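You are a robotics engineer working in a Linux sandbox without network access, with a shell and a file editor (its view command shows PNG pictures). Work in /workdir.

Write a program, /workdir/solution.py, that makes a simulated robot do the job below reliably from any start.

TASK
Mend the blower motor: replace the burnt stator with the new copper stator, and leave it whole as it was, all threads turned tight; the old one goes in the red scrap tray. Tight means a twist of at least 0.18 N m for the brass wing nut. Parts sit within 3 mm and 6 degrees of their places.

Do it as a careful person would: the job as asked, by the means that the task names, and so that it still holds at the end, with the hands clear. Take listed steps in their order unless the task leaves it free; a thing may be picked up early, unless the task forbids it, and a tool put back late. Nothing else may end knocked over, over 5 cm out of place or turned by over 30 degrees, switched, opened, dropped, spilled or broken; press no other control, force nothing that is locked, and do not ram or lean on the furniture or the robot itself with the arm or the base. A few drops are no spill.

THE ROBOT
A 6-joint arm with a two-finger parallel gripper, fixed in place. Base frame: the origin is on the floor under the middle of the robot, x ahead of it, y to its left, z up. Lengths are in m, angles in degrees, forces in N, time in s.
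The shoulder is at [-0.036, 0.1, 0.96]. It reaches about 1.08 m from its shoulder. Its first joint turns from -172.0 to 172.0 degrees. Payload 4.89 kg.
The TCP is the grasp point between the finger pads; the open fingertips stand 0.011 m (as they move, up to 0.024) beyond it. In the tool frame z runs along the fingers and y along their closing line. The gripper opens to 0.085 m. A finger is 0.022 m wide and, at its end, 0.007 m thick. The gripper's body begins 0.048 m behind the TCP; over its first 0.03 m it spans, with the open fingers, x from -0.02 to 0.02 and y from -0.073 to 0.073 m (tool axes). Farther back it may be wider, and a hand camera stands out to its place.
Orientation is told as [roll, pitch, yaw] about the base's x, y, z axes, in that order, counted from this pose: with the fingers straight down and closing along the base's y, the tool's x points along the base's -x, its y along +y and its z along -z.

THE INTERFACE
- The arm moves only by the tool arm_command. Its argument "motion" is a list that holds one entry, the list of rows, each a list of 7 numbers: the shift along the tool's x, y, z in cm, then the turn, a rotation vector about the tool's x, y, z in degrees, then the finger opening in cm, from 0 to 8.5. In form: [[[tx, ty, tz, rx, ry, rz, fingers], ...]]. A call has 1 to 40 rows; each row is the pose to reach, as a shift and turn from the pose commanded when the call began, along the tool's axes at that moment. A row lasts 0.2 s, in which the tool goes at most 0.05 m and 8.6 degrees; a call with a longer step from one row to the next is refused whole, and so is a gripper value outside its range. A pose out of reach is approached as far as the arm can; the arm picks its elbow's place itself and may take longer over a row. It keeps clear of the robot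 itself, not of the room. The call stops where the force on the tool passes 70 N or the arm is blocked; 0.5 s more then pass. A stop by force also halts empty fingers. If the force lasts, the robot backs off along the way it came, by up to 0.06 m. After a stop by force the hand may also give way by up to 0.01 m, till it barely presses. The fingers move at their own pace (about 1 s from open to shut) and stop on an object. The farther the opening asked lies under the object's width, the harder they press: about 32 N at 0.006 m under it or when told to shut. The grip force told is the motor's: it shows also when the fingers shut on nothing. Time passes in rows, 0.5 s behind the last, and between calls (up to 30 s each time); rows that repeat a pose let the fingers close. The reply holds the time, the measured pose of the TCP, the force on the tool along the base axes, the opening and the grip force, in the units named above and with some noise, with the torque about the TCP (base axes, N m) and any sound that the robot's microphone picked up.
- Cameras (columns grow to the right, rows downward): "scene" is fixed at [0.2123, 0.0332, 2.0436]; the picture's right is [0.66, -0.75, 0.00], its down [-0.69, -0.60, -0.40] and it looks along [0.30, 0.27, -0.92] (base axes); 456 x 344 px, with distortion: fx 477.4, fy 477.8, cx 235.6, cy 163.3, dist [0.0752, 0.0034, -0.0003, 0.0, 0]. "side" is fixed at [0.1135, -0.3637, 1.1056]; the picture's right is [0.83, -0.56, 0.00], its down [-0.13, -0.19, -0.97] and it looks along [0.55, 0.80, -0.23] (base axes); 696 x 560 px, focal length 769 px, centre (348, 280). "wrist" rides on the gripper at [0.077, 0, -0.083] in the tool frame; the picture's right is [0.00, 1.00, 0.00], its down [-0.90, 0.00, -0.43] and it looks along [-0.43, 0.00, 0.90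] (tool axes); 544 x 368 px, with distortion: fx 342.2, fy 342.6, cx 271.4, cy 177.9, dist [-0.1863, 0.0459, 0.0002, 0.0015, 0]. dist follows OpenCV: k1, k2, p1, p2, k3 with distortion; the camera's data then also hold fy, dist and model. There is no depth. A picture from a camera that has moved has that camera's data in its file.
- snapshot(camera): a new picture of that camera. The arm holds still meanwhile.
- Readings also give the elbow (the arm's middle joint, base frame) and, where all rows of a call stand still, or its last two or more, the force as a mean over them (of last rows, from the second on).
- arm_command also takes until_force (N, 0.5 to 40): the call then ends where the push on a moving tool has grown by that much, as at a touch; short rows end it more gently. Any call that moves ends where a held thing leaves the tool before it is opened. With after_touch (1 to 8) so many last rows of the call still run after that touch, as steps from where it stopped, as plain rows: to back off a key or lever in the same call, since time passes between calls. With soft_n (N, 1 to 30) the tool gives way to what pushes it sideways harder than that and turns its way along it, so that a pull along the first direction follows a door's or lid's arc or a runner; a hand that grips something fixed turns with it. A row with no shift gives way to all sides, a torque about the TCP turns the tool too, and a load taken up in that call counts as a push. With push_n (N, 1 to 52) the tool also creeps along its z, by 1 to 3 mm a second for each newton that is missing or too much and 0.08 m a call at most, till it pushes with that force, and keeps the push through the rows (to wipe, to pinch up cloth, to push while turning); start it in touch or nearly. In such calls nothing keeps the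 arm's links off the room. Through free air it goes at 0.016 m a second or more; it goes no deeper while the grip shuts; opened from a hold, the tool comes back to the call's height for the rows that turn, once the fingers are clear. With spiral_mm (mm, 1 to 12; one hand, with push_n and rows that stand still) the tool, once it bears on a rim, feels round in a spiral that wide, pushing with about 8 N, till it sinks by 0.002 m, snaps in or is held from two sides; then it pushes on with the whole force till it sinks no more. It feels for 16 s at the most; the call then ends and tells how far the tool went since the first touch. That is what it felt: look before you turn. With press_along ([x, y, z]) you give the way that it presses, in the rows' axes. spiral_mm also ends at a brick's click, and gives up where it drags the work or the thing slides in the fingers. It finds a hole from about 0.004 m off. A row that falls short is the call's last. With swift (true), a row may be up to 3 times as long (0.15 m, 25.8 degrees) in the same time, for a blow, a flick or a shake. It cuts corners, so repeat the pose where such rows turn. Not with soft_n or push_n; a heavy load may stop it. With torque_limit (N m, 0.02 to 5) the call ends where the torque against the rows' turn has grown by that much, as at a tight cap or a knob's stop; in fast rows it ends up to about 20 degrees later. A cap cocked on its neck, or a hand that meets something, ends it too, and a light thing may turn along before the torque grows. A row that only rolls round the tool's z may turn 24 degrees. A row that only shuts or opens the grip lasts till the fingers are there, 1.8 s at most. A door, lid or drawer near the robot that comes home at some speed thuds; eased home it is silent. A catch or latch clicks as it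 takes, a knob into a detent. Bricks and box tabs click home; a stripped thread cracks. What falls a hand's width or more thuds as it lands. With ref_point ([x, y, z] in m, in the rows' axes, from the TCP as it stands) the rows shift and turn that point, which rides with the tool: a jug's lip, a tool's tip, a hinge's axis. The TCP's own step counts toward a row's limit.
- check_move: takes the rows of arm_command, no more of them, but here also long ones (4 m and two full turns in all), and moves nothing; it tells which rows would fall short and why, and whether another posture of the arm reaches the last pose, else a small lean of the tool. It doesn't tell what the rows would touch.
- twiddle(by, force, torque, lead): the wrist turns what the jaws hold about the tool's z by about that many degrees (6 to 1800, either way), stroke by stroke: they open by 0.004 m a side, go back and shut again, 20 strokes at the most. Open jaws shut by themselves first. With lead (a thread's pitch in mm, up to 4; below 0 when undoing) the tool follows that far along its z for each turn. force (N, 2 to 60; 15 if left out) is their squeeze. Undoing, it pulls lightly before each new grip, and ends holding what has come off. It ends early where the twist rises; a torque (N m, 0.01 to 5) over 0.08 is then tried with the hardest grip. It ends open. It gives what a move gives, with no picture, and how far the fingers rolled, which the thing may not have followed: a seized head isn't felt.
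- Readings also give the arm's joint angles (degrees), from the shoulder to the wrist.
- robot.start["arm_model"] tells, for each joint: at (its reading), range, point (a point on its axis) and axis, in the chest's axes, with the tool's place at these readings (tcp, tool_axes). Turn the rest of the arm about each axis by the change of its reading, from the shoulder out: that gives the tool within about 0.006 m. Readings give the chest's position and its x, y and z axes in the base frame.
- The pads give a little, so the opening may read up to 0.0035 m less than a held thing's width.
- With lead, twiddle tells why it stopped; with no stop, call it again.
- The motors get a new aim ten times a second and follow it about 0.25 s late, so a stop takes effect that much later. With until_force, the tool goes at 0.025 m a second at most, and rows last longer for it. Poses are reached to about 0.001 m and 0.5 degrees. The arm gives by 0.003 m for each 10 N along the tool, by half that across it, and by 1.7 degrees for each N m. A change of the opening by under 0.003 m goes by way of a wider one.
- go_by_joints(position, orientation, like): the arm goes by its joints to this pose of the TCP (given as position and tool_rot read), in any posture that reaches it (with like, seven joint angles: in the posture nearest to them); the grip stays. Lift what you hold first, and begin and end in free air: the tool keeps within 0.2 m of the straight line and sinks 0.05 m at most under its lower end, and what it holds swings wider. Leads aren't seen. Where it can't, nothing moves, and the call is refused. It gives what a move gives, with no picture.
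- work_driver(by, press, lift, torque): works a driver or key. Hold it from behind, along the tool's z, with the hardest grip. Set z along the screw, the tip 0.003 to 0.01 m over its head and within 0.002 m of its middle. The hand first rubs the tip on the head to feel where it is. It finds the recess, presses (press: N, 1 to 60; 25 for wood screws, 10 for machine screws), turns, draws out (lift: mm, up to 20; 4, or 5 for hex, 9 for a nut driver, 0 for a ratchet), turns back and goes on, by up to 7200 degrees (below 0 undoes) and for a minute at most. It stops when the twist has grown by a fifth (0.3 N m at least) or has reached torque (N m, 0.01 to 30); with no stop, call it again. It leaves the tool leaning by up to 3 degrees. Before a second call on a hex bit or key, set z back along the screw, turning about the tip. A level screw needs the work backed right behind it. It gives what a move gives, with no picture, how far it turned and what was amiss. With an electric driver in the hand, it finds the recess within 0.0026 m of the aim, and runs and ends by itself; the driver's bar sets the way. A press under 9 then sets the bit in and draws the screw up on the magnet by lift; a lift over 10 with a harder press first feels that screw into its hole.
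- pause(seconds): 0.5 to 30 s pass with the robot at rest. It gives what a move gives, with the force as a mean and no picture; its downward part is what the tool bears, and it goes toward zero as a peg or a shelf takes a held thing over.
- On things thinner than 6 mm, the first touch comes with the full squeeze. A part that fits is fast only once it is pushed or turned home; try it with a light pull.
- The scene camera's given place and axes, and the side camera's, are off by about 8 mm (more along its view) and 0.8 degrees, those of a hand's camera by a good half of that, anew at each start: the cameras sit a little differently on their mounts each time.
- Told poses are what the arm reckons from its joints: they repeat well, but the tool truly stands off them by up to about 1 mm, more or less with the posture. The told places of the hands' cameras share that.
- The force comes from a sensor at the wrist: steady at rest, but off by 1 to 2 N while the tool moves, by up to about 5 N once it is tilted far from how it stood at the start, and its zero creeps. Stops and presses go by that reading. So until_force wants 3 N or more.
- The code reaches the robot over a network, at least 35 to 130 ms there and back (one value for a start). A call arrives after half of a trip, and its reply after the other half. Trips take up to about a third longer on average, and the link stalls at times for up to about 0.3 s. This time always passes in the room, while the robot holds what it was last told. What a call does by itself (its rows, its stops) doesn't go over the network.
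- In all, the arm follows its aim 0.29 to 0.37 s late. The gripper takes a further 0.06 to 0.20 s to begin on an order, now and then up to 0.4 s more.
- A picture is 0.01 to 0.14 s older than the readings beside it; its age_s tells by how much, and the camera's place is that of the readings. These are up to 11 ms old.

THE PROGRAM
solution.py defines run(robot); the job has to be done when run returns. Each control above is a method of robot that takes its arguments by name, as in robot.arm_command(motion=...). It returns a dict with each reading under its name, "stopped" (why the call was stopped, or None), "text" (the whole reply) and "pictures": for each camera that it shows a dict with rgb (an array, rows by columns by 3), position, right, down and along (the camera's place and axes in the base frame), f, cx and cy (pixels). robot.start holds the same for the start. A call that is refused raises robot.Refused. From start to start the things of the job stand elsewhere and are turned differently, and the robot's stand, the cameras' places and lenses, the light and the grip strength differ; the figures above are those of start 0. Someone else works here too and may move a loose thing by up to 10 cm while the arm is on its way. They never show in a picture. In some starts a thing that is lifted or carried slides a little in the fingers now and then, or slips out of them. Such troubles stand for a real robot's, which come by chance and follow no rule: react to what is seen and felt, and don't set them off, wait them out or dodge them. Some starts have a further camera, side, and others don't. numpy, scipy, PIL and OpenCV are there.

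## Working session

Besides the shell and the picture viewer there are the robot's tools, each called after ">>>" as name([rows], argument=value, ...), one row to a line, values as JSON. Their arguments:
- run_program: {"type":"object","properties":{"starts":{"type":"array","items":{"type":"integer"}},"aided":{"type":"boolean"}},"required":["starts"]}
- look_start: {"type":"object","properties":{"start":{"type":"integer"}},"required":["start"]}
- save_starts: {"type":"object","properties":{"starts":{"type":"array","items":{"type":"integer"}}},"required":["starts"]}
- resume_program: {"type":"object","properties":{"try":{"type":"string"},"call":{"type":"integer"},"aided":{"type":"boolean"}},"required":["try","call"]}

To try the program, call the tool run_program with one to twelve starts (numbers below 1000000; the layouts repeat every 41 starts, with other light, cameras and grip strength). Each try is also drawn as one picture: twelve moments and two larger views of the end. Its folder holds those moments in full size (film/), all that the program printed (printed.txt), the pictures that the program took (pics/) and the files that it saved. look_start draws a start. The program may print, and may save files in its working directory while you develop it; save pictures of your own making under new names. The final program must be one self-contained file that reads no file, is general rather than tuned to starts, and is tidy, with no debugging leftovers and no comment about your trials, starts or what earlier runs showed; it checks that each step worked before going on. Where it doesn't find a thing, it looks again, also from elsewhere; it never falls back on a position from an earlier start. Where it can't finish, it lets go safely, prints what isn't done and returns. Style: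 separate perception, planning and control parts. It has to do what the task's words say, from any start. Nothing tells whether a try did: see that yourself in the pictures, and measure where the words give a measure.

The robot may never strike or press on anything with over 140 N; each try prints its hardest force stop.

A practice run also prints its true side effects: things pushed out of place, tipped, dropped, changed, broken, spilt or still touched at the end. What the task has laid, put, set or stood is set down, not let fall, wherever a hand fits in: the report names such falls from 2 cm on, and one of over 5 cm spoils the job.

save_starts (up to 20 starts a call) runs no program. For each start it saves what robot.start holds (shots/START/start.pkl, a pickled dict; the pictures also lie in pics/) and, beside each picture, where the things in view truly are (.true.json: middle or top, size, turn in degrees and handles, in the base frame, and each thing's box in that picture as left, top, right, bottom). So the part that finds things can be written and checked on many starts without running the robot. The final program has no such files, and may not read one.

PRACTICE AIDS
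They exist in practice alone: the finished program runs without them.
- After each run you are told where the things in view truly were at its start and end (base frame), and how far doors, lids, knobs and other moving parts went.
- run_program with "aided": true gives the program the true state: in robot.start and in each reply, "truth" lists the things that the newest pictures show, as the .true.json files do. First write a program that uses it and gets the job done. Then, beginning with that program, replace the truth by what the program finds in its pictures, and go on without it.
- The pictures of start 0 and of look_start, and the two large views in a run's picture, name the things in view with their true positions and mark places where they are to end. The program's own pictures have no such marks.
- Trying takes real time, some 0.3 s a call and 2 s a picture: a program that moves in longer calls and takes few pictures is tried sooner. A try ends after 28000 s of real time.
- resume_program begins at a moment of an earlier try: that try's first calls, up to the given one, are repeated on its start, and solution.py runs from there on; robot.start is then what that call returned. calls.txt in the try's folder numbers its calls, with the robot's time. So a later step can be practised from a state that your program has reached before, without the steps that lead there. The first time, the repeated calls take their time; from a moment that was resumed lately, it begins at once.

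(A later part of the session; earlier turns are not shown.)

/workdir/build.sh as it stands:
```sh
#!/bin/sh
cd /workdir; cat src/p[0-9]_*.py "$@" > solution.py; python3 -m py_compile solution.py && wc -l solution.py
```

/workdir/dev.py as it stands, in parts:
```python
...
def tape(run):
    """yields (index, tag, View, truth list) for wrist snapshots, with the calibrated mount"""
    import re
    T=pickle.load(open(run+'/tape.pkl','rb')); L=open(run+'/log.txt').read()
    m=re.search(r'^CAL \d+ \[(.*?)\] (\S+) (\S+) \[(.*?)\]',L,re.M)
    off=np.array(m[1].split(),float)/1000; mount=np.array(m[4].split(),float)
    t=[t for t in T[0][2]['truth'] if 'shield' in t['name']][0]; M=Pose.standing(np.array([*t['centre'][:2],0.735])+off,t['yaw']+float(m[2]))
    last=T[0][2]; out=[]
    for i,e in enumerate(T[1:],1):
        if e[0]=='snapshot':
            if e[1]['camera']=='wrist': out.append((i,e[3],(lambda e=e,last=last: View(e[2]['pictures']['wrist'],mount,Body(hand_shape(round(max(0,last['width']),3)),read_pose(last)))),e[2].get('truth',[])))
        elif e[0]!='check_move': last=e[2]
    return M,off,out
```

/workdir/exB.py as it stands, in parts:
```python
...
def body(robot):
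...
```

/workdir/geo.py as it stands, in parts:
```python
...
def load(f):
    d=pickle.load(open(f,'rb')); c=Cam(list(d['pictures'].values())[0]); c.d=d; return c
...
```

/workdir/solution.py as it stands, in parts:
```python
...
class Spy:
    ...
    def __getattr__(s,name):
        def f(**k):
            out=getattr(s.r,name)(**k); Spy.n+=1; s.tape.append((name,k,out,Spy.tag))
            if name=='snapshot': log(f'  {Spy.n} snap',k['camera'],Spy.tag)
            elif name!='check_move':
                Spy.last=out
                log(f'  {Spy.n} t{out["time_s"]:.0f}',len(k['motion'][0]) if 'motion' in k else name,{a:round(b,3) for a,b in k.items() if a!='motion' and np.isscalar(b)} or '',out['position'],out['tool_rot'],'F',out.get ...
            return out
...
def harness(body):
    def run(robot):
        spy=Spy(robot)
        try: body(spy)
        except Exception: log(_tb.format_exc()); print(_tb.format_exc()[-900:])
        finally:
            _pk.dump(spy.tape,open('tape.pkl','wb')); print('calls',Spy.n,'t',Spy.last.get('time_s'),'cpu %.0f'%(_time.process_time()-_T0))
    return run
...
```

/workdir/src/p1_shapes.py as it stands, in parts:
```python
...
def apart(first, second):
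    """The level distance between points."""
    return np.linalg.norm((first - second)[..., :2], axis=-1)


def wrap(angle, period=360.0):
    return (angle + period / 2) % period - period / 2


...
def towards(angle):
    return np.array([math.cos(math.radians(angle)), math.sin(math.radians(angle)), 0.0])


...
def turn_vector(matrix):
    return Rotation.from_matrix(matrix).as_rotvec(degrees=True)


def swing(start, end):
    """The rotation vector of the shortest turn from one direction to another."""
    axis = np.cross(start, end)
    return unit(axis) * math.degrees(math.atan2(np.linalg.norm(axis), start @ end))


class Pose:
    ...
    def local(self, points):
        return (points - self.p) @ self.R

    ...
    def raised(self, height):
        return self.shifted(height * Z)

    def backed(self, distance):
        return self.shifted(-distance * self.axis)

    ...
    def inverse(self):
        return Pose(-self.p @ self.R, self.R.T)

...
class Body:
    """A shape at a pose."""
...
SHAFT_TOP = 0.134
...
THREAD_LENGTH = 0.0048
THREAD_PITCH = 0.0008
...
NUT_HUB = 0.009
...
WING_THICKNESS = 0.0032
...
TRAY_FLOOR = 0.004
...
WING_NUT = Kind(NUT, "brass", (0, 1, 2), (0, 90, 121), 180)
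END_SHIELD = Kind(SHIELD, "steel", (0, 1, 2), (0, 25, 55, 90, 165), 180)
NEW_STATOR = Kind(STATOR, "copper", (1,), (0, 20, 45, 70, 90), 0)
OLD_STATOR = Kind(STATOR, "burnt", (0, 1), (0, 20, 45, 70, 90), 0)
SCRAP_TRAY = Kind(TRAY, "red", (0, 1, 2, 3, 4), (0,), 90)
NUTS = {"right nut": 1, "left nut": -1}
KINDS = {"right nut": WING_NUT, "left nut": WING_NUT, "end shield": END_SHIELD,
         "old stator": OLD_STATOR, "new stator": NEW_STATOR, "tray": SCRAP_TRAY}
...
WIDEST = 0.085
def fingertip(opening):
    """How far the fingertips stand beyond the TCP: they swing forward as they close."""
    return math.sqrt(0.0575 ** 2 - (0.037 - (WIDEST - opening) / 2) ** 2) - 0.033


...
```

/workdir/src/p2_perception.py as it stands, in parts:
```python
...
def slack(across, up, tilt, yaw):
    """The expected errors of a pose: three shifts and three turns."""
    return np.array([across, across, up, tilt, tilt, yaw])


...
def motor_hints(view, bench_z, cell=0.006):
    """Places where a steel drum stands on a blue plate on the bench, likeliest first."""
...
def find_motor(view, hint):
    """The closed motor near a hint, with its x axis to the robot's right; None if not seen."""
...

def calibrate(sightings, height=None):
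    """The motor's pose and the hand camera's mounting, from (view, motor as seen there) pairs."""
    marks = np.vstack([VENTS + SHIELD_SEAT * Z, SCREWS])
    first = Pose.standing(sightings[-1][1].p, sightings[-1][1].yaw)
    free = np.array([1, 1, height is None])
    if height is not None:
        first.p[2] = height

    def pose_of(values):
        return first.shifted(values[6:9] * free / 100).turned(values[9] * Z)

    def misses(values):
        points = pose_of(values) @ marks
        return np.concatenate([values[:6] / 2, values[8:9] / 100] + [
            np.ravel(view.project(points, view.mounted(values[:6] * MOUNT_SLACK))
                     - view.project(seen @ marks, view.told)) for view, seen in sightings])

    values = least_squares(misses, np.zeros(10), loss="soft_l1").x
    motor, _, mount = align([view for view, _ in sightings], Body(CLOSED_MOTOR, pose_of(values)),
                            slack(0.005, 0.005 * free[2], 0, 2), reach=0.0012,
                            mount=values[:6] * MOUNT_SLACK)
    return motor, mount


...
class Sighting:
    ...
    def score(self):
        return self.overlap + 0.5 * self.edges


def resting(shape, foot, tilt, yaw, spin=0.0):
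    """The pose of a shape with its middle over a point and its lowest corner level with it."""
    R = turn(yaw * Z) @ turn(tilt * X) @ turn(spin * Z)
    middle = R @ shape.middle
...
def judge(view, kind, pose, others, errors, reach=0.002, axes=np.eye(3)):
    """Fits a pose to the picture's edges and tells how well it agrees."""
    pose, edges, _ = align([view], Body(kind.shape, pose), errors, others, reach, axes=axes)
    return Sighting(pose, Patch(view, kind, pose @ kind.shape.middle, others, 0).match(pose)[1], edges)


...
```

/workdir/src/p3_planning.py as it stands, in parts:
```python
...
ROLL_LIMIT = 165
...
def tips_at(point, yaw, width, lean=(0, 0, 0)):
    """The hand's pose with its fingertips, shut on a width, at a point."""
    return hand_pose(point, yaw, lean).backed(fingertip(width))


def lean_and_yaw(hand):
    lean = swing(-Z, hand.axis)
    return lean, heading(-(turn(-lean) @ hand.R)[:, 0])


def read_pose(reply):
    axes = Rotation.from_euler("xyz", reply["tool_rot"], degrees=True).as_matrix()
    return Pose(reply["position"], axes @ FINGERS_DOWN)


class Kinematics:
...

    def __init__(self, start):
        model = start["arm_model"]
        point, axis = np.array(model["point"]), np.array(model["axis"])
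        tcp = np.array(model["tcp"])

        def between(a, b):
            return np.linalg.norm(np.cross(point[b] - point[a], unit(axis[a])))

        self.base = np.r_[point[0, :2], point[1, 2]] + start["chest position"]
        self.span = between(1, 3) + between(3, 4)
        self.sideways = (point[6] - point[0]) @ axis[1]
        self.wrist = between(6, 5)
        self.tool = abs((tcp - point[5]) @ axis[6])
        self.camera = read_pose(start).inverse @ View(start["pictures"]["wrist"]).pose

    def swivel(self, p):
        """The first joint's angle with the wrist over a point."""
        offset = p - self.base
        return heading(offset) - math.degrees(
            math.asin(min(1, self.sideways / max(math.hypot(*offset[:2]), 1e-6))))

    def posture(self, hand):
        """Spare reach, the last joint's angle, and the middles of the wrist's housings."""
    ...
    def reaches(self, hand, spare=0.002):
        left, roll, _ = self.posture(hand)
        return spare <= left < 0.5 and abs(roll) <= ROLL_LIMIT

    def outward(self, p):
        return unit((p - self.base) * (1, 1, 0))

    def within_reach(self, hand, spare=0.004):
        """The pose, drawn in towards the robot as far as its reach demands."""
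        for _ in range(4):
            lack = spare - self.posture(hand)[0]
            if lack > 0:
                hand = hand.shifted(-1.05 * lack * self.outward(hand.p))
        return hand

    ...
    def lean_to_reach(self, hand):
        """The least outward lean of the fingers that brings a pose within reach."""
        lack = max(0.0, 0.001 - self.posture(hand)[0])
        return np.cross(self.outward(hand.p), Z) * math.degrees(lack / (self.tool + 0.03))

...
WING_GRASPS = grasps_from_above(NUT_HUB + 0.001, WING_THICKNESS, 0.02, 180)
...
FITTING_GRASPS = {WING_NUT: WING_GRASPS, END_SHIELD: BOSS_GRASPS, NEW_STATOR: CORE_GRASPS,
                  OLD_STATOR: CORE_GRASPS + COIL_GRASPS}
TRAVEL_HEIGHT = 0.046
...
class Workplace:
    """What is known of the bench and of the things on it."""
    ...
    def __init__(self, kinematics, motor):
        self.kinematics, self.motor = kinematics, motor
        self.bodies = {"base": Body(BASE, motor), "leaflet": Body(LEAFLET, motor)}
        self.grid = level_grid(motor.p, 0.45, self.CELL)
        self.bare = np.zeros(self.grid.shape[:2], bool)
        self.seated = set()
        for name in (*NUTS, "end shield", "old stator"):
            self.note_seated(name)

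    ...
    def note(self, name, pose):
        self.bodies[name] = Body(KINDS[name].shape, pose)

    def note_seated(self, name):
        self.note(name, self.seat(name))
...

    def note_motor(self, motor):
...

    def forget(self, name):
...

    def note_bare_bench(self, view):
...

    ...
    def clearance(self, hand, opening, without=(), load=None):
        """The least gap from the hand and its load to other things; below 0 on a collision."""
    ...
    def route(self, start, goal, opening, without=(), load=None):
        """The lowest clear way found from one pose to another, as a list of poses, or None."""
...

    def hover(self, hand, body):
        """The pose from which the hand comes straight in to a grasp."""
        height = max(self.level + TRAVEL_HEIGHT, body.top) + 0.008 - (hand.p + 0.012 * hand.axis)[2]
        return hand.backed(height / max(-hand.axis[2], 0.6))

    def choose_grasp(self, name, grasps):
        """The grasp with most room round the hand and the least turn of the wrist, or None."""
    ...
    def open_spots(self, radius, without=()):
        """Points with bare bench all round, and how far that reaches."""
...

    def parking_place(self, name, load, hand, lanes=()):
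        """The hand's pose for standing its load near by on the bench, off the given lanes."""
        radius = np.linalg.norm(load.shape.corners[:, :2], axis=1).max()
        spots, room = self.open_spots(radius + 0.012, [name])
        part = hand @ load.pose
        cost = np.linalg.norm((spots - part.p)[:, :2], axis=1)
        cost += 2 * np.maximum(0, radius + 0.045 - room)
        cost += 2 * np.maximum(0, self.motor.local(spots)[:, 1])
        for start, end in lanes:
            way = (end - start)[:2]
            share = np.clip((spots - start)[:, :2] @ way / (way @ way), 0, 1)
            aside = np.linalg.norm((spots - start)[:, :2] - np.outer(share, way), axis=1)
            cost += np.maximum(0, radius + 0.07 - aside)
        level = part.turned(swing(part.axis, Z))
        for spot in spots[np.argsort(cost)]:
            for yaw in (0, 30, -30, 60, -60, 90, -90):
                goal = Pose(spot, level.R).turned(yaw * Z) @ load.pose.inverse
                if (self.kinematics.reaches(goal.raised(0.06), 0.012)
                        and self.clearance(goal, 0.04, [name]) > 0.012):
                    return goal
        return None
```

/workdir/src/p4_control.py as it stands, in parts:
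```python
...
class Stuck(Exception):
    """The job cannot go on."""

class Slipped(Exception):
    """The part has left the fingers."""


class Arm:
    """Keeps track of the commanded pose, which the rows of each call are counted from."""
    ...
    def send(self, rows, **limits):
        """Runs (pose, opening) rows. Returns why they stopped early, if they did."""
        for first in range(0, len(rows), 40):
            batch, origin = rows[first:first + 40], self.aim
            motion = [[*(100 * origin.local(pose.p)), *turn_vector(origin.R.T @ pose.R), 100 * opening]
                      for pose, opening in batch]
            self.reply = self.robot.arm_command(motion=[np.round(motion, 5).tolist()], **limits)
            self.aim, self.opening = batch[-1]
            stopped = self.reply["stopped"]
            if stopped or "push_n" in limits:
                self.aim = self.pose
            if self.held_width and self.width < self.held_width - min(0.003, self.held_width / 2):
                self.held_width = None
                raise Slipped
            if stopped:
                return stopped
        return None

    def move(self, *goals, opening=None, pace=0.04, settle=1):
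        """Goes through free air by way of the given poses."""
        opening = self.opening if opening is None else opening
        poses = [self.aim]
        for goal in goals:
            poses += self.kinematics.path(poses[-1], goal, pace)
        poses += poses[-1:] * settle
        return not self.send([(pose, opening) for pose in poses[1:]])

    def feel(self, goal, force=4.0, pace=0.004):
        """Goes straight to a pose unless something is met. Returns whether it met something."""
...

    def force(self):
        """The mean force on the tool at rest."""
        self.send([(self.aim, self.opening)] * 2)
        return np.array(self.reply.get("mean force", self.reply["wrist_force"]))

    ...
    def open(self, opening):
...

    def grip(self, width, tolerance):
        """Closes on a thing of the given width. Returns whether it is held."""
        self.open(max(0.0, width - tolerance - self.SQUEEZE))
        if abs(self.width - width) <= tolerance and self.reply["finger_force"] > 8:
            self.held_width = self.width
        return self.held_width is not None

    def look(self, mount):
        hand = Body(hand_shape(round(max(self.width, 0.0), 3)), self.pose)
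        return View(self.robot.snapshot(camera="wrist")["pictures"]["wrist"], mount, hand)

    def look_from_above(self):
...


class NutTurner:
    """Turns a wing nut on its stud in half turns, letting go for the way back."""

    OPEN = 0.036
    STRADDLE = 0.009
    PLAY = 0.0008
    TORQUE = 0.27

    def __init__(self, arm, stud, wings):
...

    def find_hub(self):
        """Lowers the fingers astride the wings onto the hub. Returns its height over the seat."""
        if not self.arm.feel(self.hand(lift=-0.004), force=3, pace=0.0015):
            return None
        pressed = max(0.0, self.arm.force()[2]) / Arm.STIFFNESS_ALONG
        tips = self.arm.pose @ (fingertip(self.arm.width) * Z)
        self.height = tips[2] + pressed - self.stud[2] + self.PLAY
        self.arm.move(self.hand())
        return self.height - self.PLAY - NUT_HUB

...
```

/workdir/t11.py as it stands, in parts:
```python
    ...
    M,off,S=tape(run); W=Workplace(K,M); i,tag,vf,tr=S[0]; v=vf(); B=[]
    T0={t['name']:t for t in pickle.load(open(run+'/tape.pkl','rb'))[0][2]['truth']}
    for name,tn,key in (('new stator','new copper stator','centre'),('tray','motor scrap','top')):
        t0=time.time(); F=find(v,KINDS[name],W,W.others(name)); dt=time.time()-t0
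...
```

View /workdir/v/a.png

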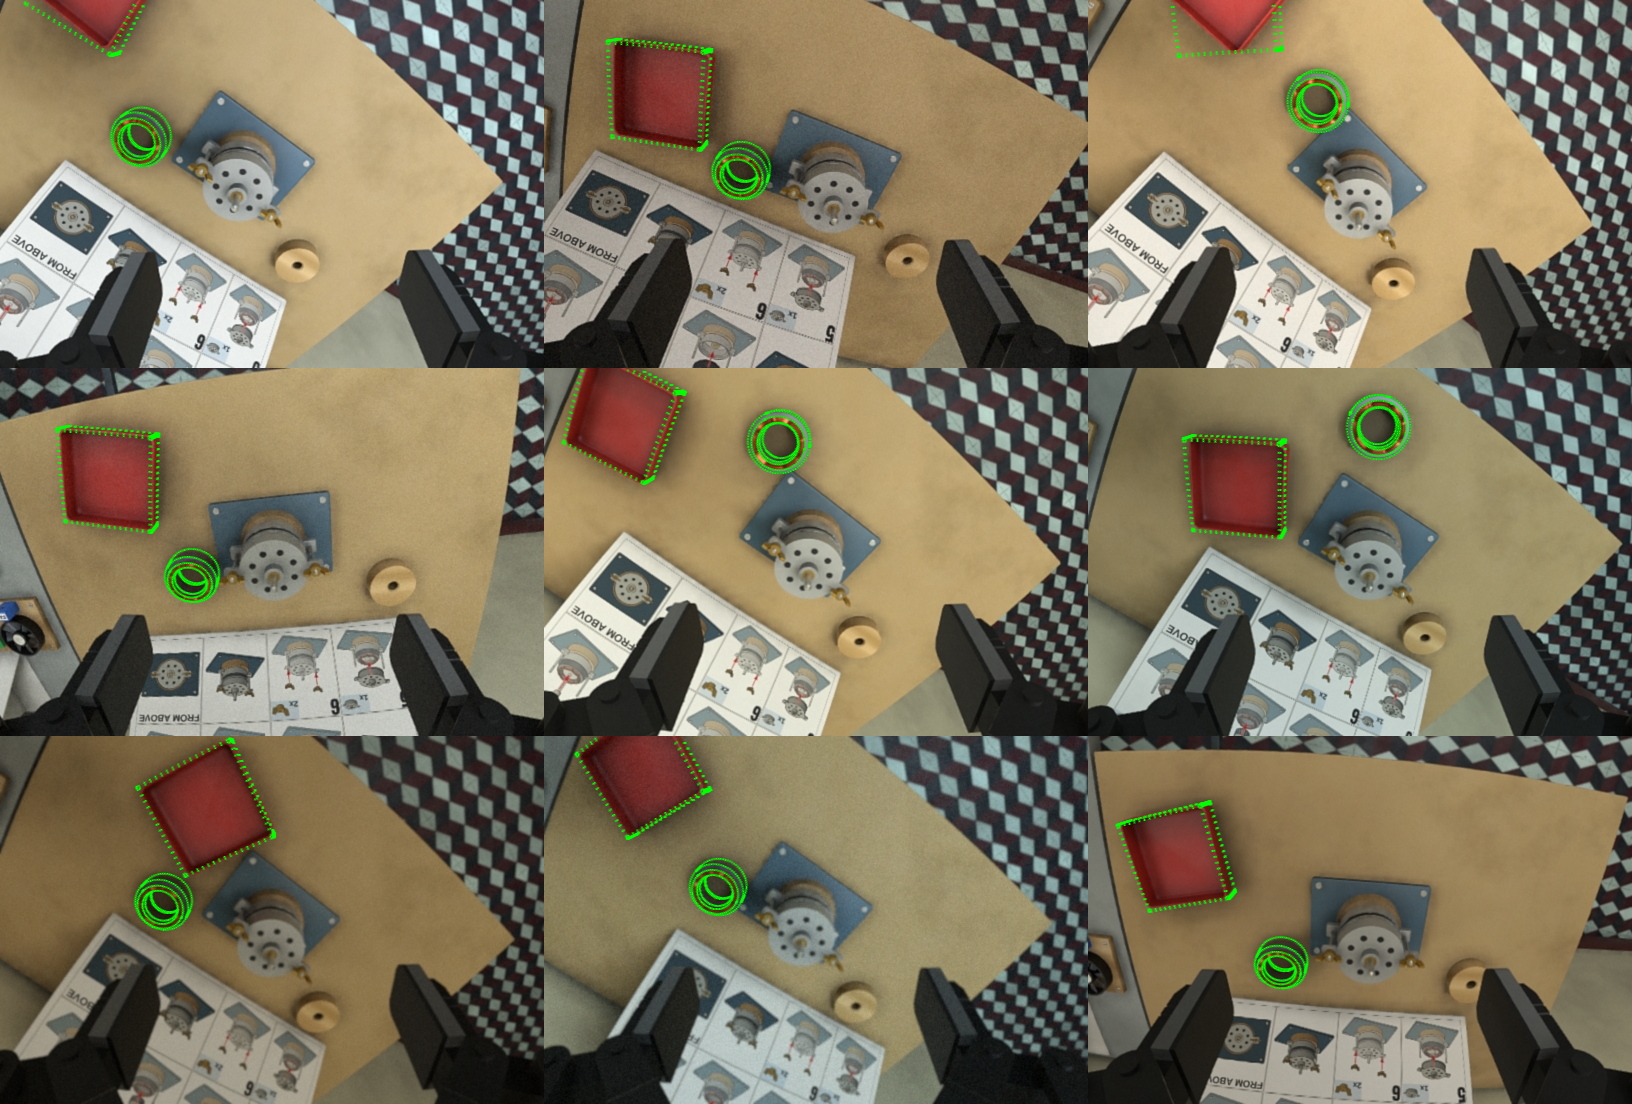

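```bash
cd /workdir && python3 - <<'EOF'
s=open('src/p4_control.py').read()
head=s[:s.index('class NutTurner:')]
head=head.replace('''class Slipped(Exception):
    """The part has left the fingers."""
''','''class Upset(Exception):
    """Something went otherwise than planned; the step starts afresh with a look."""
''')
head=head.replace('''                raise Slipped
''','''                raise Upset("the part slipped out of the fingers")
''')
head=head.replace('''        return not self.send([(pose, opening) for pose in poses[1:]])
''','''        if self.send([(pose, opening) for pose in poses[1:]]):
            raise Upset("the arm was stopped on its way")
''')
head=head.replace('''    def force(self):''','''    def feel_round(self, radius, push):
        """Pushes along the fingers and feels round for a hole. Returns how far the hand sank."""
        start = self.pose
        self.send([(self.aim, self.opening)] * 3, push_n=push, spiral_mm=1000 * radius)
        return start.local(self.pose.p)[2]

    def force(self):''')
rest='''class Lookout:
    """Takes the hand camera where it is needed and keeps the map of the workplace true."""

    BENCH_HEIGHTS = (0.74, 0.6, 0.88)

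    def __init__(self, arm):
        self.arm, self.kinematics = arm, arm.kinematics
        self.mount = np.zeros(6)
        self.place = None
        self.sightings, self.overviews = [], []

    def look(self):
        return self.arm.look(self.mount)

    def go(self, goal, opening=None, without=(), load=None):
        """Moves to a pose by a way that is clear of everything known."""
        start = self.arm.aim
        opening = self.arm.opening if opening is None else opening
        way = self.place.route(start, goal, max(opening, self.arm.width), without, load)
        self.arm.move(*(way or self.place.way_over_the_top(start, goal)), opening=opening)

    def look_at(self, target, distance, yaw=0.0, pitch=0.0):
        self.go(self.place.viewpoint(target, distance, yaw, pitch), WIDEST)
        return self.look()

    def places_to_search(self):
        """Where the motor may be: as the scene camera suggests, and then all round."""
        for bearing in (None, 0, 40, -40, 80, -80):
            if bearing is not None:
                yield self.kinematics.base * (1, 1, 0) + 0.75 * towards(bearing) + self.BENCH_HEIGHTS[0] * Z
            view = self.arm.look_from_above()
            for height in self.BENCH_HEIGHTS:
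                for hint in motor_hints(view, height):
                    if 0.4 < apart(hint, self.kinematics.base) < 1.0:
                        yield hint
                        break

    def survey(self):
        """Finds the motor and views it from several sides, which also calibrates the camera."""
        for hint in self.places_to_search():
            goal = self.kinematics.viewpoint(hint + 0.03 * Z, 0.45)
            goal = goal.raised(max(0.0, self.BENCH_HEIGHTS[0] + 0.32 - goal.p[2]))
            self.arm.move(self.kinematics.within_reach(goal), opening=WIDEST)
            view = self.look()
            found = [find_motor(view, near) for near in [hint, *motor_hints(view, hint[2])]]
            motor = next((pose for pose in found if pose is not None), None)
            if motor is not None:
                break
        else:
            raise Stuck("the motor cannot be found")
        self.place = Workplace(self.kinematics, motor)
        self.sightings, self.overviews = [(view, motor)], [view]
        aside = np.cross(Z, self.kinematics.outward(motor.p))
        views = [(0, 0, 0.06), (90, 0, 0), (0, 25, 0), (-90, 0, 0), (0, 0, -0.06),
                 (-45, 0, 0), (0, 12, 0), (45, 0, 0)]
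        for count, (yaw, pitch, side) in enumerate(views):
            if count >= 5 and len(self.sightings) >= 6:
                break
            target = motor.p + 0.075 * Z + side * aside
            self.arm.move(self.kinematics.viewpoint(target, 0.21 + pitch / 800, yaw, pitch))
            view = self.look()
            seen = find_motor(view, motor.p)
            if seen is not None:
                self.sightings.append((view, seen))
        if len(self.sightings) < 4:
            raise Stuck("the motor cannot be seen clearly")
        self.calibrate()
        self.overviews.append(self.look_at(self.place.motor @ (0.1, -0.1, 0), 0.42))
        for view in self.overviews:
            self.place.note_bare_bench(view)
        for name in ("tray", "new stator"):
            if not self.sight(name, self.overviews[-1]):
                self.locate(name)

    def calibrate(self, height=None):
        motor, self.mount = calibrate(self.sightings, height)
        self.place.note_motor(motor)

    def sight(self, name, view, held=None):
        """Notes the best sighting of a thing in a picture. Returns it, if there is one."""
        others = self.place.others(name) + ([held] if held else [])
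        seen = find(view, KINDS[name], self.place, others)
        if seen and seen[0].plausible:
            self.place.note(name, seen[0].pose)
            return seen[0]
        return None

    def confirm(self, name):
        """Looks whether a part is still where it was noted, and notes it more exactly."""
        pose, kind = self.place.bodies[name].pose, KINDS[name]
        level = pose.tilt < 1
        errors = slack(0.0015, 0.0002 if level else 0.001, 0 if level else 3, 3 if kind.period else 0)
        seen = judge(self.look(), kind, pose, self.place.others(name), errors)
        if seen.plausible:
            self.place.note(name, seen.pose)
        return seen.plausible

    def locate(self, name):
        """Finds a thing, where it was last seen or elsewhere, and looks at it closely."""
        last = self.place.bodies.get(name)
        self.place.forget(name)
        for target, distance, yaw in self.place.search_views(last):
            if self.sight(name, self.look_at(target, distance, yaw)):
                middle = self.place.bodies[name].middle
                close = 0.16 + 1.2 * KINDS[name].shape.radius
                if self.sight(name, self.look_at(middle, close)):
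                    return
                self.place.forget(name)
        raise Stuck(f"the {name} cannot be found")


class Handler:
    """Picks parts up, carries them and sets them down."""

    def __init__(self, arm, lookout):
        self.arm, self.lookout, self.place = arm, lookout, lookout.place
        self.kinematics = arm.kinematics
        self.name = self.load = self.grasp = None

    @property
    def part(self):
        """The held part, in the base frame."""
        return Body(self.load.shape, self.arm.pose @ self.load.pose)

    def take(self, name, grasp):
        """Closes the fingers, which stand round a part, and takes it off the map."""
        if not self.arm.grip(grasp.width, min(0.003, 0.6 * grasp.width)):
            self.arm.open(grasp.opening)
            self.arm.feel(self.arm.aim.backed(0.04), force=10)
            raise Upset(f"the fingers missed the {name}")
        self.name, self.grasp = name, grasp
        self.load = Body(KINDS[name].shape, grasp.hand.inverse)
        self.place.forget(name)

    def pick(self, name, grasp):
        """Takes hold of a located part, looking again on the way in."""
        arm, place = self.arm, self.place
        loose = name not in place.seated

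        def hand():
            return place.bodies[name].pose @ grasp.hand

        hover = place.hover(hand(), place.bodies[name])
        self.lookout.go(hover, grasp.opening)
        if loose and not self.lookout.confirm(name):
            raise Upset(f"the {name} is not where it was")
        arm.move(place.hover(hand(), place.bodies[name]), settle=0)
        met = arm.feel(hand(), pace=0.005) and np.linalg.norm(arm.aim.p - hand().p) > 0.003
        if met or (loose and not self.lookout.confirm(name)):
            arm.move(hover)
            raise Upset(f"the {name} is not where it was")
        arm.move(hand())
        self.take(name, grasp)

    def lift(self):
        """Lifts the part straight up, clear of the bench or the motor."""
        part, place = self.part, self.place
        near = apart(part.middle, place.motor.p) < 0.05 + 0.5 * part.shape.radius
        clear = SHAFT_TOP + 0.006 if near and self.name not in NUTS else TRAVEL_HEIGHT
        goal = self.arm.aim.raised(max(0.02, place.level + clear - part.bottom))
        if self.arm.feel(self.kinematics.within_reach(goal, 0), force=20, pace=0.005):
            self.let_go()
            raise Upset("the part is caught")

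    def look_at_load(self):
        """Measures how the part sits in the fingers."""
        view, hand = self.lookout.look(), self.arm.pose
        kind = KINDS[self.name]
        errors = np.array([0.001, 0.0002, 0.0003, 0, 0.3, 1.5 if kind.period else 0])
        seen = judge(view, kind, self.part.pose, self.place.others(), errors, axes=hand.R)
        self.load = Body(self.load.shape, hand.inverse @ seen.pose)

    def carry(self, hand):
        self.lookout.go(hand, load=self.load)

    def let_go(self):
        """Opens the fingers and draws them back."""
        part, arm = self.part, self.arm
        self.place.note(self.name, part.pose)
        self.name = self.load = None
        arm.open(self.grasp.opening)
        arm.move(self.kinematics.within_reach(self.place.hover(arm.aim, part), 0), pace=0.015)

    def set_down(self, hand):
        """Carries the part over a place and lowers it until it stands there."""
        self.carry(hand.raised(TRAVEL_HEIGHT))
        met = self.arm.feel(hand.raised(0.006), force=3, pace=0.005)
        if not met:
            met = self.arm.feel(hand.raised(-0.003), force=3, pace=0.0012)
        if self.arm.aim.p[2] > hand.p[2] + 0.005:
            self.arm.move(hand.raised(TRAVEL_HEIGHT), pace=0.015)
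            return False
        self.let_go()
        return True

    def park(self):
        """Stands the part on a free spot of the bench."""
        for _ in range(4):
            hand = self.place.parking_place(self.load, self.arm.aim)
            if hand is None:
                break
            spot = (hand @ self.load.pose).p
            if self.set_down(hand):
                return
            self.place.bare &= apart(self.place.grid, spot) > 0.05
        raise Stuck(f"there is no free spot for the {self.name}")

    def fetch(self, name):
        """Takes a part in a grasp that it can be fitted with, and lifts it."""
        if name not in self.place.seated:
            self.lookout.locate(name)
        grasp = self.place.choose_grasp(name, FITTING_GRASPS[KINDS[name]])
        if grasp is None:
            raise Stuck(f"the {name} cannot be grasped")
        self.pick(name, grasp)
        self.lift()

    def recover(self):
        """After an upset: notes where a lost part may be and raises the hand."""
        if self.name and not self.arm.held_width:
            self.place.note(self.name, self.part.pose)
            self.name = self.load = None
        if self.name:
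            self.lift()
            self.park()
        else:
            self.arm.move(self.kinematics.within_reach(self.arm.aim.raised(0.05)), pace=0.015)


class NutTurner:
    """Turns a wing nut on its stud in half turns, letting go for the way back."""

    OPEN = 0.036
    STRADDLE = 0.009
    PLAY = 0.0008
    TORQUE = 0.25

    def __init__(self, arm, stud, wings):
        self.arm, self.stud = arm, np.array(stud, float)
        self.height = NUT_HUB + self.PLAY
        top = tips_at(self.stud + (self.height + THREAD_LENGTH + 0.003) * Z, 0, 0)
        self.lean = arm.kinematics.lean_to_reach(top)
        self.ahead = arm.kinematics.swivel(self.stud)
        self.yaw = self.ahead + wrap(wings - self.ahead, 180)
        self.gripped_at = []

    def hand(self, lift=0.0):
        return tips_at(self.stud + (self.height + lift) * Z, self.yaw, WING_THICKNESS, self.lean)

    def tips(self):
        return self.arm.pose @ (fingertip(WING_THICKNESS) * Z)

    def sweep(self, by, opening, step=22.5):
        """Rows that turn the hand; with shut fingers, it follows the thread."""
        count = math.ceil(abs(by) / step - 1e-6)
        rows = []
        for _ in range(count):
            self.yaw += by / count
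            self.height += 0 if opening else THREAD_PITCH * by / count / 360
            rows.append((self.hand(), opening))
        return rows + [(self.hand(), opening)]

    def wind_back(self, direction):
        """Lets go and turns the hand to where a whole stroke in that direction can begin."""
        start = self.ahead - 90 * direction
        by = start + wrap(self.yaw - start, 180) - self.yaw
        rows = [(self.hand(), self.OPEN)] + self.sweep(by, self.OPEN) if abs(by) > 90 else []
        self.arm.send(rows + [(self.hand(), 0.0)] * 2)
        if not 0.0005 < self.arm.width < WING_THICKNESS + 0.0015:
            raise Upset("the fingers missed the nut's wings")

    def room(self, direction):
        """How far the hand may turn in one stroke."""
        return min(180.0, ROLL_LIMIT - direction * (self.yaw - self.ahead))

    def find_hub(self):
        """Lowers the fingers astride the wings onto the hub. Returns its height over the seat."""
        if not self.arm.feel(self.hand(lift=-0.004), force=3, pace=0.0015):
            raise Upset("the nut is not on its stud")
        pressed = max(0.0, self.arm.force()[2]) / Arm.STIFFNESS_ALONG
        self.height = self.tips()[2] + pressed - self.stud[2] + self.PLAY
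        self.arm.move(self.hand())
        return self.height - self.PLAY - NUT_HUB

    def is_held_down(self):
        """Pulls at the gripped nut to see whether the thread holds it."""
        before = self.arm.force()[2]
        self.arm.move(self.hand(lift=0.0025))
        held = self.arm.force()[2] < before - 3
        if held:
            self.arm.move(self.hand())
        return held

    def undo(self):
        """Unscrews the nut and ends holding it."""
        turned, last_turns = 0.0, 360 * THREAD_LENGTH / THREAD_PITCH - 400
        while turned < 2 * last_turns:
            self.wind_back(1)
            start, stroke = self.tips(), self.room(1)
            self.arm.send(self.sweep(stroke, 0))
            turned += stroke
            if turned < last_turns and stroke > 170:
                self.gripped_at += [start, self.tips()]
            if turned > last_turns and not self.is_held_down():
                return
        raise Stuck("a nut does not come off")

    def stroke_down(self, step, limit):
        """One clockwise stroke. Returns whether a rising twist cut it short."""
        self.wind_back(-1)
        yaw, height = self.yaw, self.height
        if not self.arm.send(self.sweep(-self.room(-1), 0, step), torque_limit=limit):
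            return False
        self.yaw = self.ahead + wrap(lean_and_yaw(self.arm.pose)[1] - self.ahead)
        self.height = height + THREAD_PITCH * (self.yaw - yaw) / 360
        return True

    def tighten(self):
        """Turns on in small steps. Returns whether the full twist was reached."""
        self.arm.open(self.STRADDLE)
        zero = self.arm.twist(4)
        self.wind_back(-1) if self.room(-1) < 50 else self.arm.open(0)
        for count in range(14):
            twist = self.arm.twist() - zero
            if twist >= self.TORQUE:
                return True
            if count >= 5 and twist < 0.08:
                break
            self.arm.send(self.sweep(-np.clip((self.TORQUE - twist) / 0.02, 2, 5), 0))
        return False

    def do_up(self):
        """Screws the nut down from the top of its thread until it is tight."""
        self.height -= 0.0005
        for count in range(20):
            if self.stroke_down(*((22.5, 0.2) if count < 9 else (9, 0.13))) and self.tighten():
                return
            if count == 1 and not self.is_held_down():
                raise Upset("the nut has not taken the thread")
        raise Stuck("a nut does not get tight")

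    def withdraw(self):
        self.arm.open(0.02)
        self.arm.move(self.arm.kinematics.within_reach(self.hand(lift=0.045)))
'''
open('src/p4_control.py','w').write(head+rest)

s=open('src/p2_perception.py').read()
s=s.replace('''        return self.overlap + 0.5 * self.edges
''','''        return self.overlap + 0.5 * self.edges

    @property
    def plausible(self):
        return self.score > 0.6
''')
open('src/p2_perception.py','w').write(s)

s=open('src/p3_planning.py').read()
s=s.replace('''    def hover(self, hand, body):''','''    def way_over_the_top(self, start, goal):
        height = max(start.p[2], goal.p[2], self.level + 0.22)
        return [self.kinematics.within_reach(end.raised(height - end.p[2]))
                for end in (start, goal)] + [goal]

    def viewpoint(self, target, distance, yaw=0.0, pitch=0.0):
        """A pose to look at a point from; farther off or turned if the hand needs the room."""
        for more in np.arange(0, 0.3, 0.03):
            for aside in (0, 30, -30, 60, -60):
                hand = self.kinematics.viewpoint(target, distance + more, yaw + aside, pitch)
                if self.kinematics.reaches(hand) and self.clearance(hand, WIDEST) > 0.015:
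                    return hand
        return self.kinematics.viewpoint(self.motor.p, 0.42)

    def search_views(self, last):
        """Targets, distances and sides to look from, for a thing last known as a body."""
        if last:
            foot = last.middle * (1, 1, 0) + (self.level + 0.02) * Z
            yield foot, 0.3, 0
        for yaw in (0, 70, -70):
            for x, y in ((0, -0.02), (0.18, -0.04), (-0.16, -0.04)):
                yield self.motor @ (x, y, 0.02), 0.34, yaw

    def hover(self, hand, body):''')
old=s[s.index('    def parking_place('):]
new='''    def parking_place(self, load, hand):
        """The hand's pose for standing its load near by, off the ways that the stators take."""
        radius = np.linalg.norm(load.shape.corners[:, :2], axis=1).max()
        spots, room = self.open_spots(radius + 0.012)
        part = hand @ load.pose
        cost = apart(spots, part.p) + 2 * np.maximum(0, radius + 0.045 - room)
        cost += 2 * np.maximum(0, self.motor.local(spots)[:, 1])
        for name in {"tray", "new stator"} & (self.bodies.keys() - self.seated):
            way = self.bodies[name].pose.p - self.motor.p
            share = np.clip((spots - self.motor.p) @ way / (way @ way), 0, 1)
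            cost += np.maximum(0, radius + 0.07 - apart(spots, self.motor.p + np.outer(share, way)))
        level = part.turned(swing(part.axis, Z))
        for spot in spots[np.argsort(cost)]:
            for yaw in (0, 30, -30, 60, -60, 90, -90):
                goal = Pose(spot, level.R).turned(yaw * Z) @ load.pose.inverse
                if (self.kinematics.reaches(goal.raised(0.06), 0.012)
                        and self.clearance(goal, 0.04) > 0.012):
                    return goal
        return None

    def placing(self, load, places, opening, without=()):
        """The hand's pose that puts its load at the handiest of several places, or None."""
        def cost(hand):
            room = min(0.008, self.clearance(hand, opening, without))
            return abs(self.kinematics.posture(hand)[1]) / 90 - 150 * room if room > 0 else np.inf

        hands = [place @ load.pose.inverse for place in places]
        hands = [hand for hand in hands if self.kinematics.reaches(hand) and cost(hand) < np.inf]
        return min(hands, key=cost, default=None)
'''
s=s.replace(old,new)
open('src/p3_planning.py','w').write(s)
EOF
cat > src/p5_job.py <<'EOF'


# ======================================================================================
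# The job
# ======================================================================================

class Repair:
    """The steps of the repair; each of them can be started afresh after an upset."""

    ATTEMPTS = 7

    def __init__(self, arm, lookout):
        self.arm, self.lookout, self.place = arm, lookout, lookout.place
        self.handler = Handler(arm, lookout)
        self.studs = {}

    def steps(self):
        for name in NUTS:
            yield f"take the {name} off", self.take_nut_off, name
        yield "take the end shield off", self.take_shield_off, "end shield"
        yield "put the old stator in the tray", self.scrap, "old stator"
        yield "fit the new stator", self.fit_stator, "new stator"
        yield "fit the end shield", self.fit_shield, "end shield"
        for name in NUTS:
            yield f"screw the {name} on", self.fit_nut, name

    def persist(self, step, name):
        for _ in range(self.ATTEMPTS):
            try:
                return step(name)
            except Upset as upset:
                print(f"{name}: {upset}; trying again")
                self.handler.recover()
        raise Stuck(f"the {name} gives trouble again and again")

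    def stud(self, name):
        return self.studs.get(name, self.place.seat(name).p)

    def take_nut_off(self, name):
        arm, place, handler = self.arm, self.place, self.handler
        if name in place.seated:
            turner = NutTurner(arm, self.stud(name), place.motor.yaw)
            self.lookout.go(arm.kinematics.within_reach(turner.hand(lift=0.045)), turner.STRADDLE)
            arm.move(turner.hand(lift=0.008))
            height = turner.find_hub()
            if abs(height) > 0.005:
                raise Stuck(f"the {name} is not where it was seen")
            if not self.studs:
                self.lookout.calibrate(place.level + height)
                turner.stud, turner.height = self.stud(name), turner.height - height
            turner.undo()
            self.studs[name] = np.r_[np.mean(turner.gripped_at, axis=0)[:2], turner.stud[2]]
            handler.take(name, WING_GRASPS[0])
            handler.lift()
        else:
            handler.fetch(name)
        handler.park()

    def take_shield_off(self, name):
        self.handler.fetch(name)
        self.handler.look_at_load()
        self.handler.park()

    def scrap(self, name):
        handler, place = self.handler, self.place
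        self.lookout.locate("tray")
        handler.fetch(name)
        floor = place.bodies["tray"].pose.raised(TRAY_FLOOR)
        hand = place.placing(handler.load, [floor.turned(yaw * Z) for yaw in range(0, 360, 15)],
                             handler.grasp.opening)
        if hand is None or not handler.set_down(hand):
            raise Upset("there is no room in the tray")

    def lower_over_shaft(self, hand_at, gap):
        """Lowers the held part to a gap over its seat. Returns the gap where it was stopped."""
        arm, handler = self.arm, self.handler
        top = self.place.level + SHAFT_TOP + 0.006 - (hand_at() @ handler.load.pose).p[2]
        handler.carry(hand_at().raised(top))
        handler.look_at_load()
        arm.move(hand_at().raised(top))
        for _ in range(4):
            aim = Pose(np.r_[arm.aim.p[:2], hand_at().p[2] + gap], arm.aim.R)
            if not arm.feel(aim, force=3, pace=0.0025):
                break
            if arm.aim.p[2] - aim.p[2] < 0.0025 or arm.feel_round(0.003, 8) < 0.0015:
                break
        return arm.pose.p[2] - hand_at().p[2]

    def fit_stator(self, name):
        arm, handler, place = self.arm, self.handler, self.place
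        handler.fetch(name)
        seats = [place.seat(name).turned(yaw * Z) for yaw in range(0, 360, 45)]
        hand = place.placing(handler.load, [seat.raised(0.007) for seat in seats], WIDEST)
        seat = (hand @ handler.load.pose).raised(-0.007)
        gap = self.lower_over_shaft(lambda: seat @ handler.load.pose.inverse, 0.0055)
        if gap > 0.008:
            raise Upset("the stator does not go into the housing")
        handler.let_go()
        place.note_seated(name)

    def fit_shield(self, name):
        arm, handler, place = self.arm, self.handler, self.place
        handler.fetch(name)
        seats = [place.seat(name).turned(yaw * Z) for yaw in (0, 180)]
        seat = min(seats, key=lambda seat: abs(wrap(seat.yaw - handler.part.pose.yaw)))
        gap = self.lower_over_shaft(lambda: seat @ handler.load.pose.inverse, -0.002)
        if gap > 0.002:
            raise Upset("the shield does not go home")
        handler.let_go()
        place.note_seated(name)

    def fit_nut(self, name):
        arm, handler, place = self.arm, self.handler, self.place
        handler.fetch(name)
        turner = NutTurner(arm, self.stud(name), arm.kinematics.swivel(self.stud(name)) + 60)
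        turner.height += THREAD_LENGTH
        handler.carry(arm.kinematics.within_reach(turner.hand(lift=0.02), 0))
        arm.move(turner.hand(lift=0.011))
        for _ in range(3):
            arm.feel(turner.hand(lift=-0.002), force=3, pace=0.0012)
            if turner.tips()[2] < turner.stud[2] + turner.height + 0.002:
                break
            arm.feel_round(0.004, 6)
        arm.open(turner.STRADDLE)
        handler.name = handler.load = None
        arm.move(turner.hand(lift=0.002))
        turner.find_hub()
        turner.do_up()
        turner.withdraw()
        place.note_seated(name)


def run(robot):
    arm = Arm(robot)
    lookout = Lookout(arm)
    lookout.survey()
    repair = Repair(arm, lookout)
    for title, step, name in repair.steps():
        repair.persist(step, name)
    lookout.look_at(lookout.place.motor.p, 0.35)
EOF
cat > dbg.py <<'EOF'


# ---- development harness (never part of the final file)
import pickle as _pk, traceback as _tb, time as _time, sys as _sys
_LOG=open('log.txt','w'); _T0=_time.process_time()
np.set_printoptions(precision=4,suppress=True,linewidth=200)
def log(*a): print(*a,file=_LOG,flush=True)
def truth(name,reply=None):
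    return [t for t in (reply or Spy.last).get('truth',[]) if name in t['name']]
_TN={'right nut':'nut','left nut':'nut','end shield':'shield','old stator':'burnt','new stator':'copper','tray':'scrap'}
def _where():
    f=_sys._getframe(2); names=[]
    while f:
        n=f.f_code.co_name
        if n not in ('send','f','w','persist','run','<module>','<lambda>','look') and f.f_code.co_filename==_where.__code__.co_filename: names.append(n)
        f=f.f_back
    return '.'.join(names[::-1][-3:])
class Spy:
    last=None; n=0; tag=''; lookout=None; handler=None; seen=[]
    def __init__(s,r): s.r=r; s.start=r.start; s.Refused=r.Refused; s.tape=[('start',{},r.start)]; Spy.last=r.start; Spy.me=s
    def __getattr__(s,name):
        def f(**k):
            out=getattr(s.r,name)(**k); Spy.n+=1; w=_where(); L=Spy.lookout; H=Spy.handler; st=None
            if name=='snapshot':
                Spy.seen=out.get('truth',[])
                if L and L.place: st=dict(mount=L.mount,motor=(L.place.motor.p,L.place.motor.R),bodies={n:(b.pose.p,b.pose.R) for n,b in L.place.bodies.items()},seated=set(L.place.seated),held=H and H.name and (H.name,H.load.pose.p,H.load.pose.R))
                log(f'  {Spy.n} snap',k['camera'],w)
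            elif name!='check_move':
                Spy.last=out
                log(f'  {Spy.n} t{out["time_s"]:.0f}',w,len(k['motion'][0]) if 'motion' in k else name,' '.join(f'{a[:5]}={b:.3g}' for a,b in k.items() if a!='motion' and np.isscalar(b)),*out['position'],'|',*out['tool_rot'],'F',*out.get('mean force',out['wrist_force']),'Tz',out['torque'][2],'w',out['width'],out['finger_force'],(out['stopped'] or '')[:90],out.get('sound','') or '')
            s.tape.append((name,k,out,Spy.tag or w,st))
            return out
        return f
def _err(name,pose):
    ts=[t for t in Spy.seen if _TN[name] in t['name']]
    if not ts: return ''
    c=pose@KINDS[name].shape.middle; t=min(ts,key=lambda t:np.linalg.norm(c-t.get('centre',t.get('top'))))
    return 'err %s tilt %.0f/%s dyaw %.1f'%(((c-t.get('centre',t.get('top')))*1000).round(1),pose.tilt,t.get('tilt'),wrap(pose.yaw-t['yaw'],KINDS[name].period or 45))
def _trace(owner,name,after):
    old=owner[name] if isinstance(owner,dict) else getattr(owner,name)
    def w(*a,**k):
        r=old(*a,**k); after(r,*a,**k); return r
    owner.__setitem__(name,w) if isinstance(owner,dict) else setattr(owner,name,w)
_KN={WING_NUT:'left nut',END_SHIELD:'end shield',OLD_STATOR:'old stator',NEW_STATOR:'new stator',SCRAP_TRAY:'tray'}
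def _s(kind,s): return 'ov %.2f ed %.2f %s'%(s.overlap,s.edges,_err(_KN[kind],s.pose))
_trace(Lookout,'__init__',lambda r,s,*a: setattr(Spy,'lookout',s))
_trace(Handler,'__init__',lambda r,s,*a: setattr(Spy,'handler',s))
def _cal(r,s,*a):
    t=truth('shield',s.arm.robot.start); M=s.place.motor
    log('CAL',len(s.sightings),(M.p-[*t[0]['centre'][:2],0.735])*1000 if t else M.p,wrap(M.yaw-t[0]['yaw']) if t else M.yaw,0,s.mount)
_trace(Lookout,'calibrate',_cal)
_depth=[0]; _find=find
def find(view,kind,*a,**k):
    _depth[0]+=1; r=_find(view,kind,*a,**k); _depth[0]-=1
    log('FIND',_KN[kind],*[_s(kind,s)+';' for s in r[:2]]); return r
_trace(globals(),'judge',lambda r,view,kind,*a,**k: _depth[0] or log('JUDGE',_KN[kind],_s(kind,r)))
_trace(Handler,'look_at_load',lambda r,s,*a: log('LOAD',s.name,((s.load.pose.p-s.grasp.hand.inverse.p)*1000).round(2),turn_vector(s.load.pose.R@s.grasp.hand.R).round(1)))
_trace(NutTurner,'find_hub',lambda r,s: log('HUB %.2f'%(r*1000)))
_trace(NutTurner,'undo',lambda r,s: log('STUD',((np.mean(s.gripped_at,0)-s.stud)*1000).round(2)))
_trace(Arm,'twist',lambda r,s,*a: log('TWIST %.3f'%r))
_trace(Arm,'feel_round',lambda r,s,*a: log('SPIRAL %.1f'%(r*1000),s.reply['text'][-300:].replace('\n',' ')))
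_trace(Upset,'__init__',lambda r,s,*a: log('UPSET',*a))
_persist=Repair.persist
def _p(s,step,name): log('STEP',step.__name__,name,'call',Spy.n); return _persist(s,step,name)
Repair.persist=_p
def harness(body):
    def run(robot):
        spy=Spy(robot)
        try: body(spy)
        except Exception: log(_tb.format_exc()); print(_tb.format_exc()[-500:])
        finally:
            _pk.dump(spy.tape,open('tape.pkl','wb')); print('calls',Spy.n,'t',Spy.last.get('time_s'),'cpu %.0f'%(_time.process_time()-_T0))
    return run
run=harness(run)
EOF
./build.sh dbg.py
```

```text
1756 solution.py
```

>>> run_program(starts=[0,5], aided=true)

```text
start 0: the program ran to its end; ended at 1148 s after 720 calls; force stops 0; side effects: none; picture: runs/019_start0/film.png
truly, at the start (base frame, m): new copper stator middle [0.73, 0.301, 0.754], turned -39.0 degrees; motor rotor middle [0.68, 0.43, 0.818], turned -90.0 degrees; motor end shield middle [0.68, 0.43, 0.821], turned -90.0 degrees; brass wing nut middle [0.68, 0.477, 0.837], turned -90.0 degrees; brass wing nut middle [0.68, 0.383, 0.837], turned -90.0 degrees; burnt stator middle [0.68, 0.43, 0.797], turned -90.0 degrees; motor scrap top [0.59, 0.155, 0.739], turned -94.0 degrees
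truly, at the end (base frame, m): new copper stator middle [0.68, 0.43, 0.797], turned 14.0 degrees; motor rotor middle [0.68, 0.43, 0.818], turned -88.0 degrees; motor end shield middle [0.681, 0.43, 0.821], turned -90.0 degrees; brass wing nut middle [0.68, 0.477, 0.837], turned -92.0 degrees; brass wing nut middle [0.68, 0.383, 0.837], turned 113.0 degrees; burnt stator middle [0.593, 0.155, 0.758], turned -124.0 degrees; motor scrap top [0.59, 0.155, 0.739], turned -94.0 degrees; red scrap tray middle [0.59, 0.155, 0.749], turned -94.0 degrees; rotor block middle [0.765, 0.595, 0.747], turned -90.0 degrees; blower motor leaflet middle [0.938, 0.429, 0.868], turned -92.0 degrees
new stator: the part slipped out of the fingers; trying again
right nut: the part slipped out of the fingers; trying again
calls 720 t 1147.7 cpu 15

start 5: the program ran to its end; ended at 1339 s after 903 calls; force stops 0; side effects: motor nut is still touched; picture: runs/019_start5/film.png
truly, at the start (base frame, m): new copper stator middle [0.268, -0.771, 0.754], turned -176.0 degrees; motor rotor middle [0.38, -0.73, 0.818], turned 180.0 degrees; motor end shield middle [0.38, -0.73, 0.821], turned -180.0 degrees; brass wing nut middle [0.427, -0.73, 0.837], turned -180.0 degrees; brass wing nut middle [0.333, -0.73, 0.837], turned -180.0 degrees; burnt stator middle [0.38, -0.73, 0.797], turned -180.0 degrees; motor scrap top [0.14, -0.708, 0.739], turned -169.0 degrees
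truly, at the end (base frame, m): new copper stator middle [0.38, -0.73, 0.797], turned 94.0 degrees; motor rotor middle [0.38, -0.73, 0.818], turned 173.0 degrees; motor end shield middle [0.38, -0.73, 0.822], turned 179.0 degrees; brass wing nut middle [0.427, -0.73, 0.838], turned 173.0 degrees; brass wing nut middle [0.333, -0.73, 0.837], turned 124.0 degrees; burnt stator middle [0.141, -0.71, 0.758], turned 149.0 degrees; motor scrap top [0.14, -0.708, 0.739], turned -169.0 degrees; rotor block middle [0.545, -0.815, 0.747], turned -180.0 degrees; blower motor leaflet middle [0.259, -0.934, 0.868], turned 177.0 degrees; red scrap tray middle [0.14, -0.708, 0.749], turned -169.0 degrees
on.py", line 1746, in _p
    def _p(s,step,name): log('STEP',step.__name__,name,'call',Spy.n); return _persist(s,step,name)
                                                                             ~~~~~~~~^^^^^^^^^^^^^
  File "solution.py", line 1572, in persist
    return step(name)
  File "solution.py", line 1670, in fit_nut
    turner.do_up()
    ~~~~~~~~~~~~^^
  File "solution.py", line 1538, in do_up
    raise Stuck("a nut does not get tight")
<run_path>.Stuck: a nut does not get tight

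calls 903 t 1338.6 cpu 13
```

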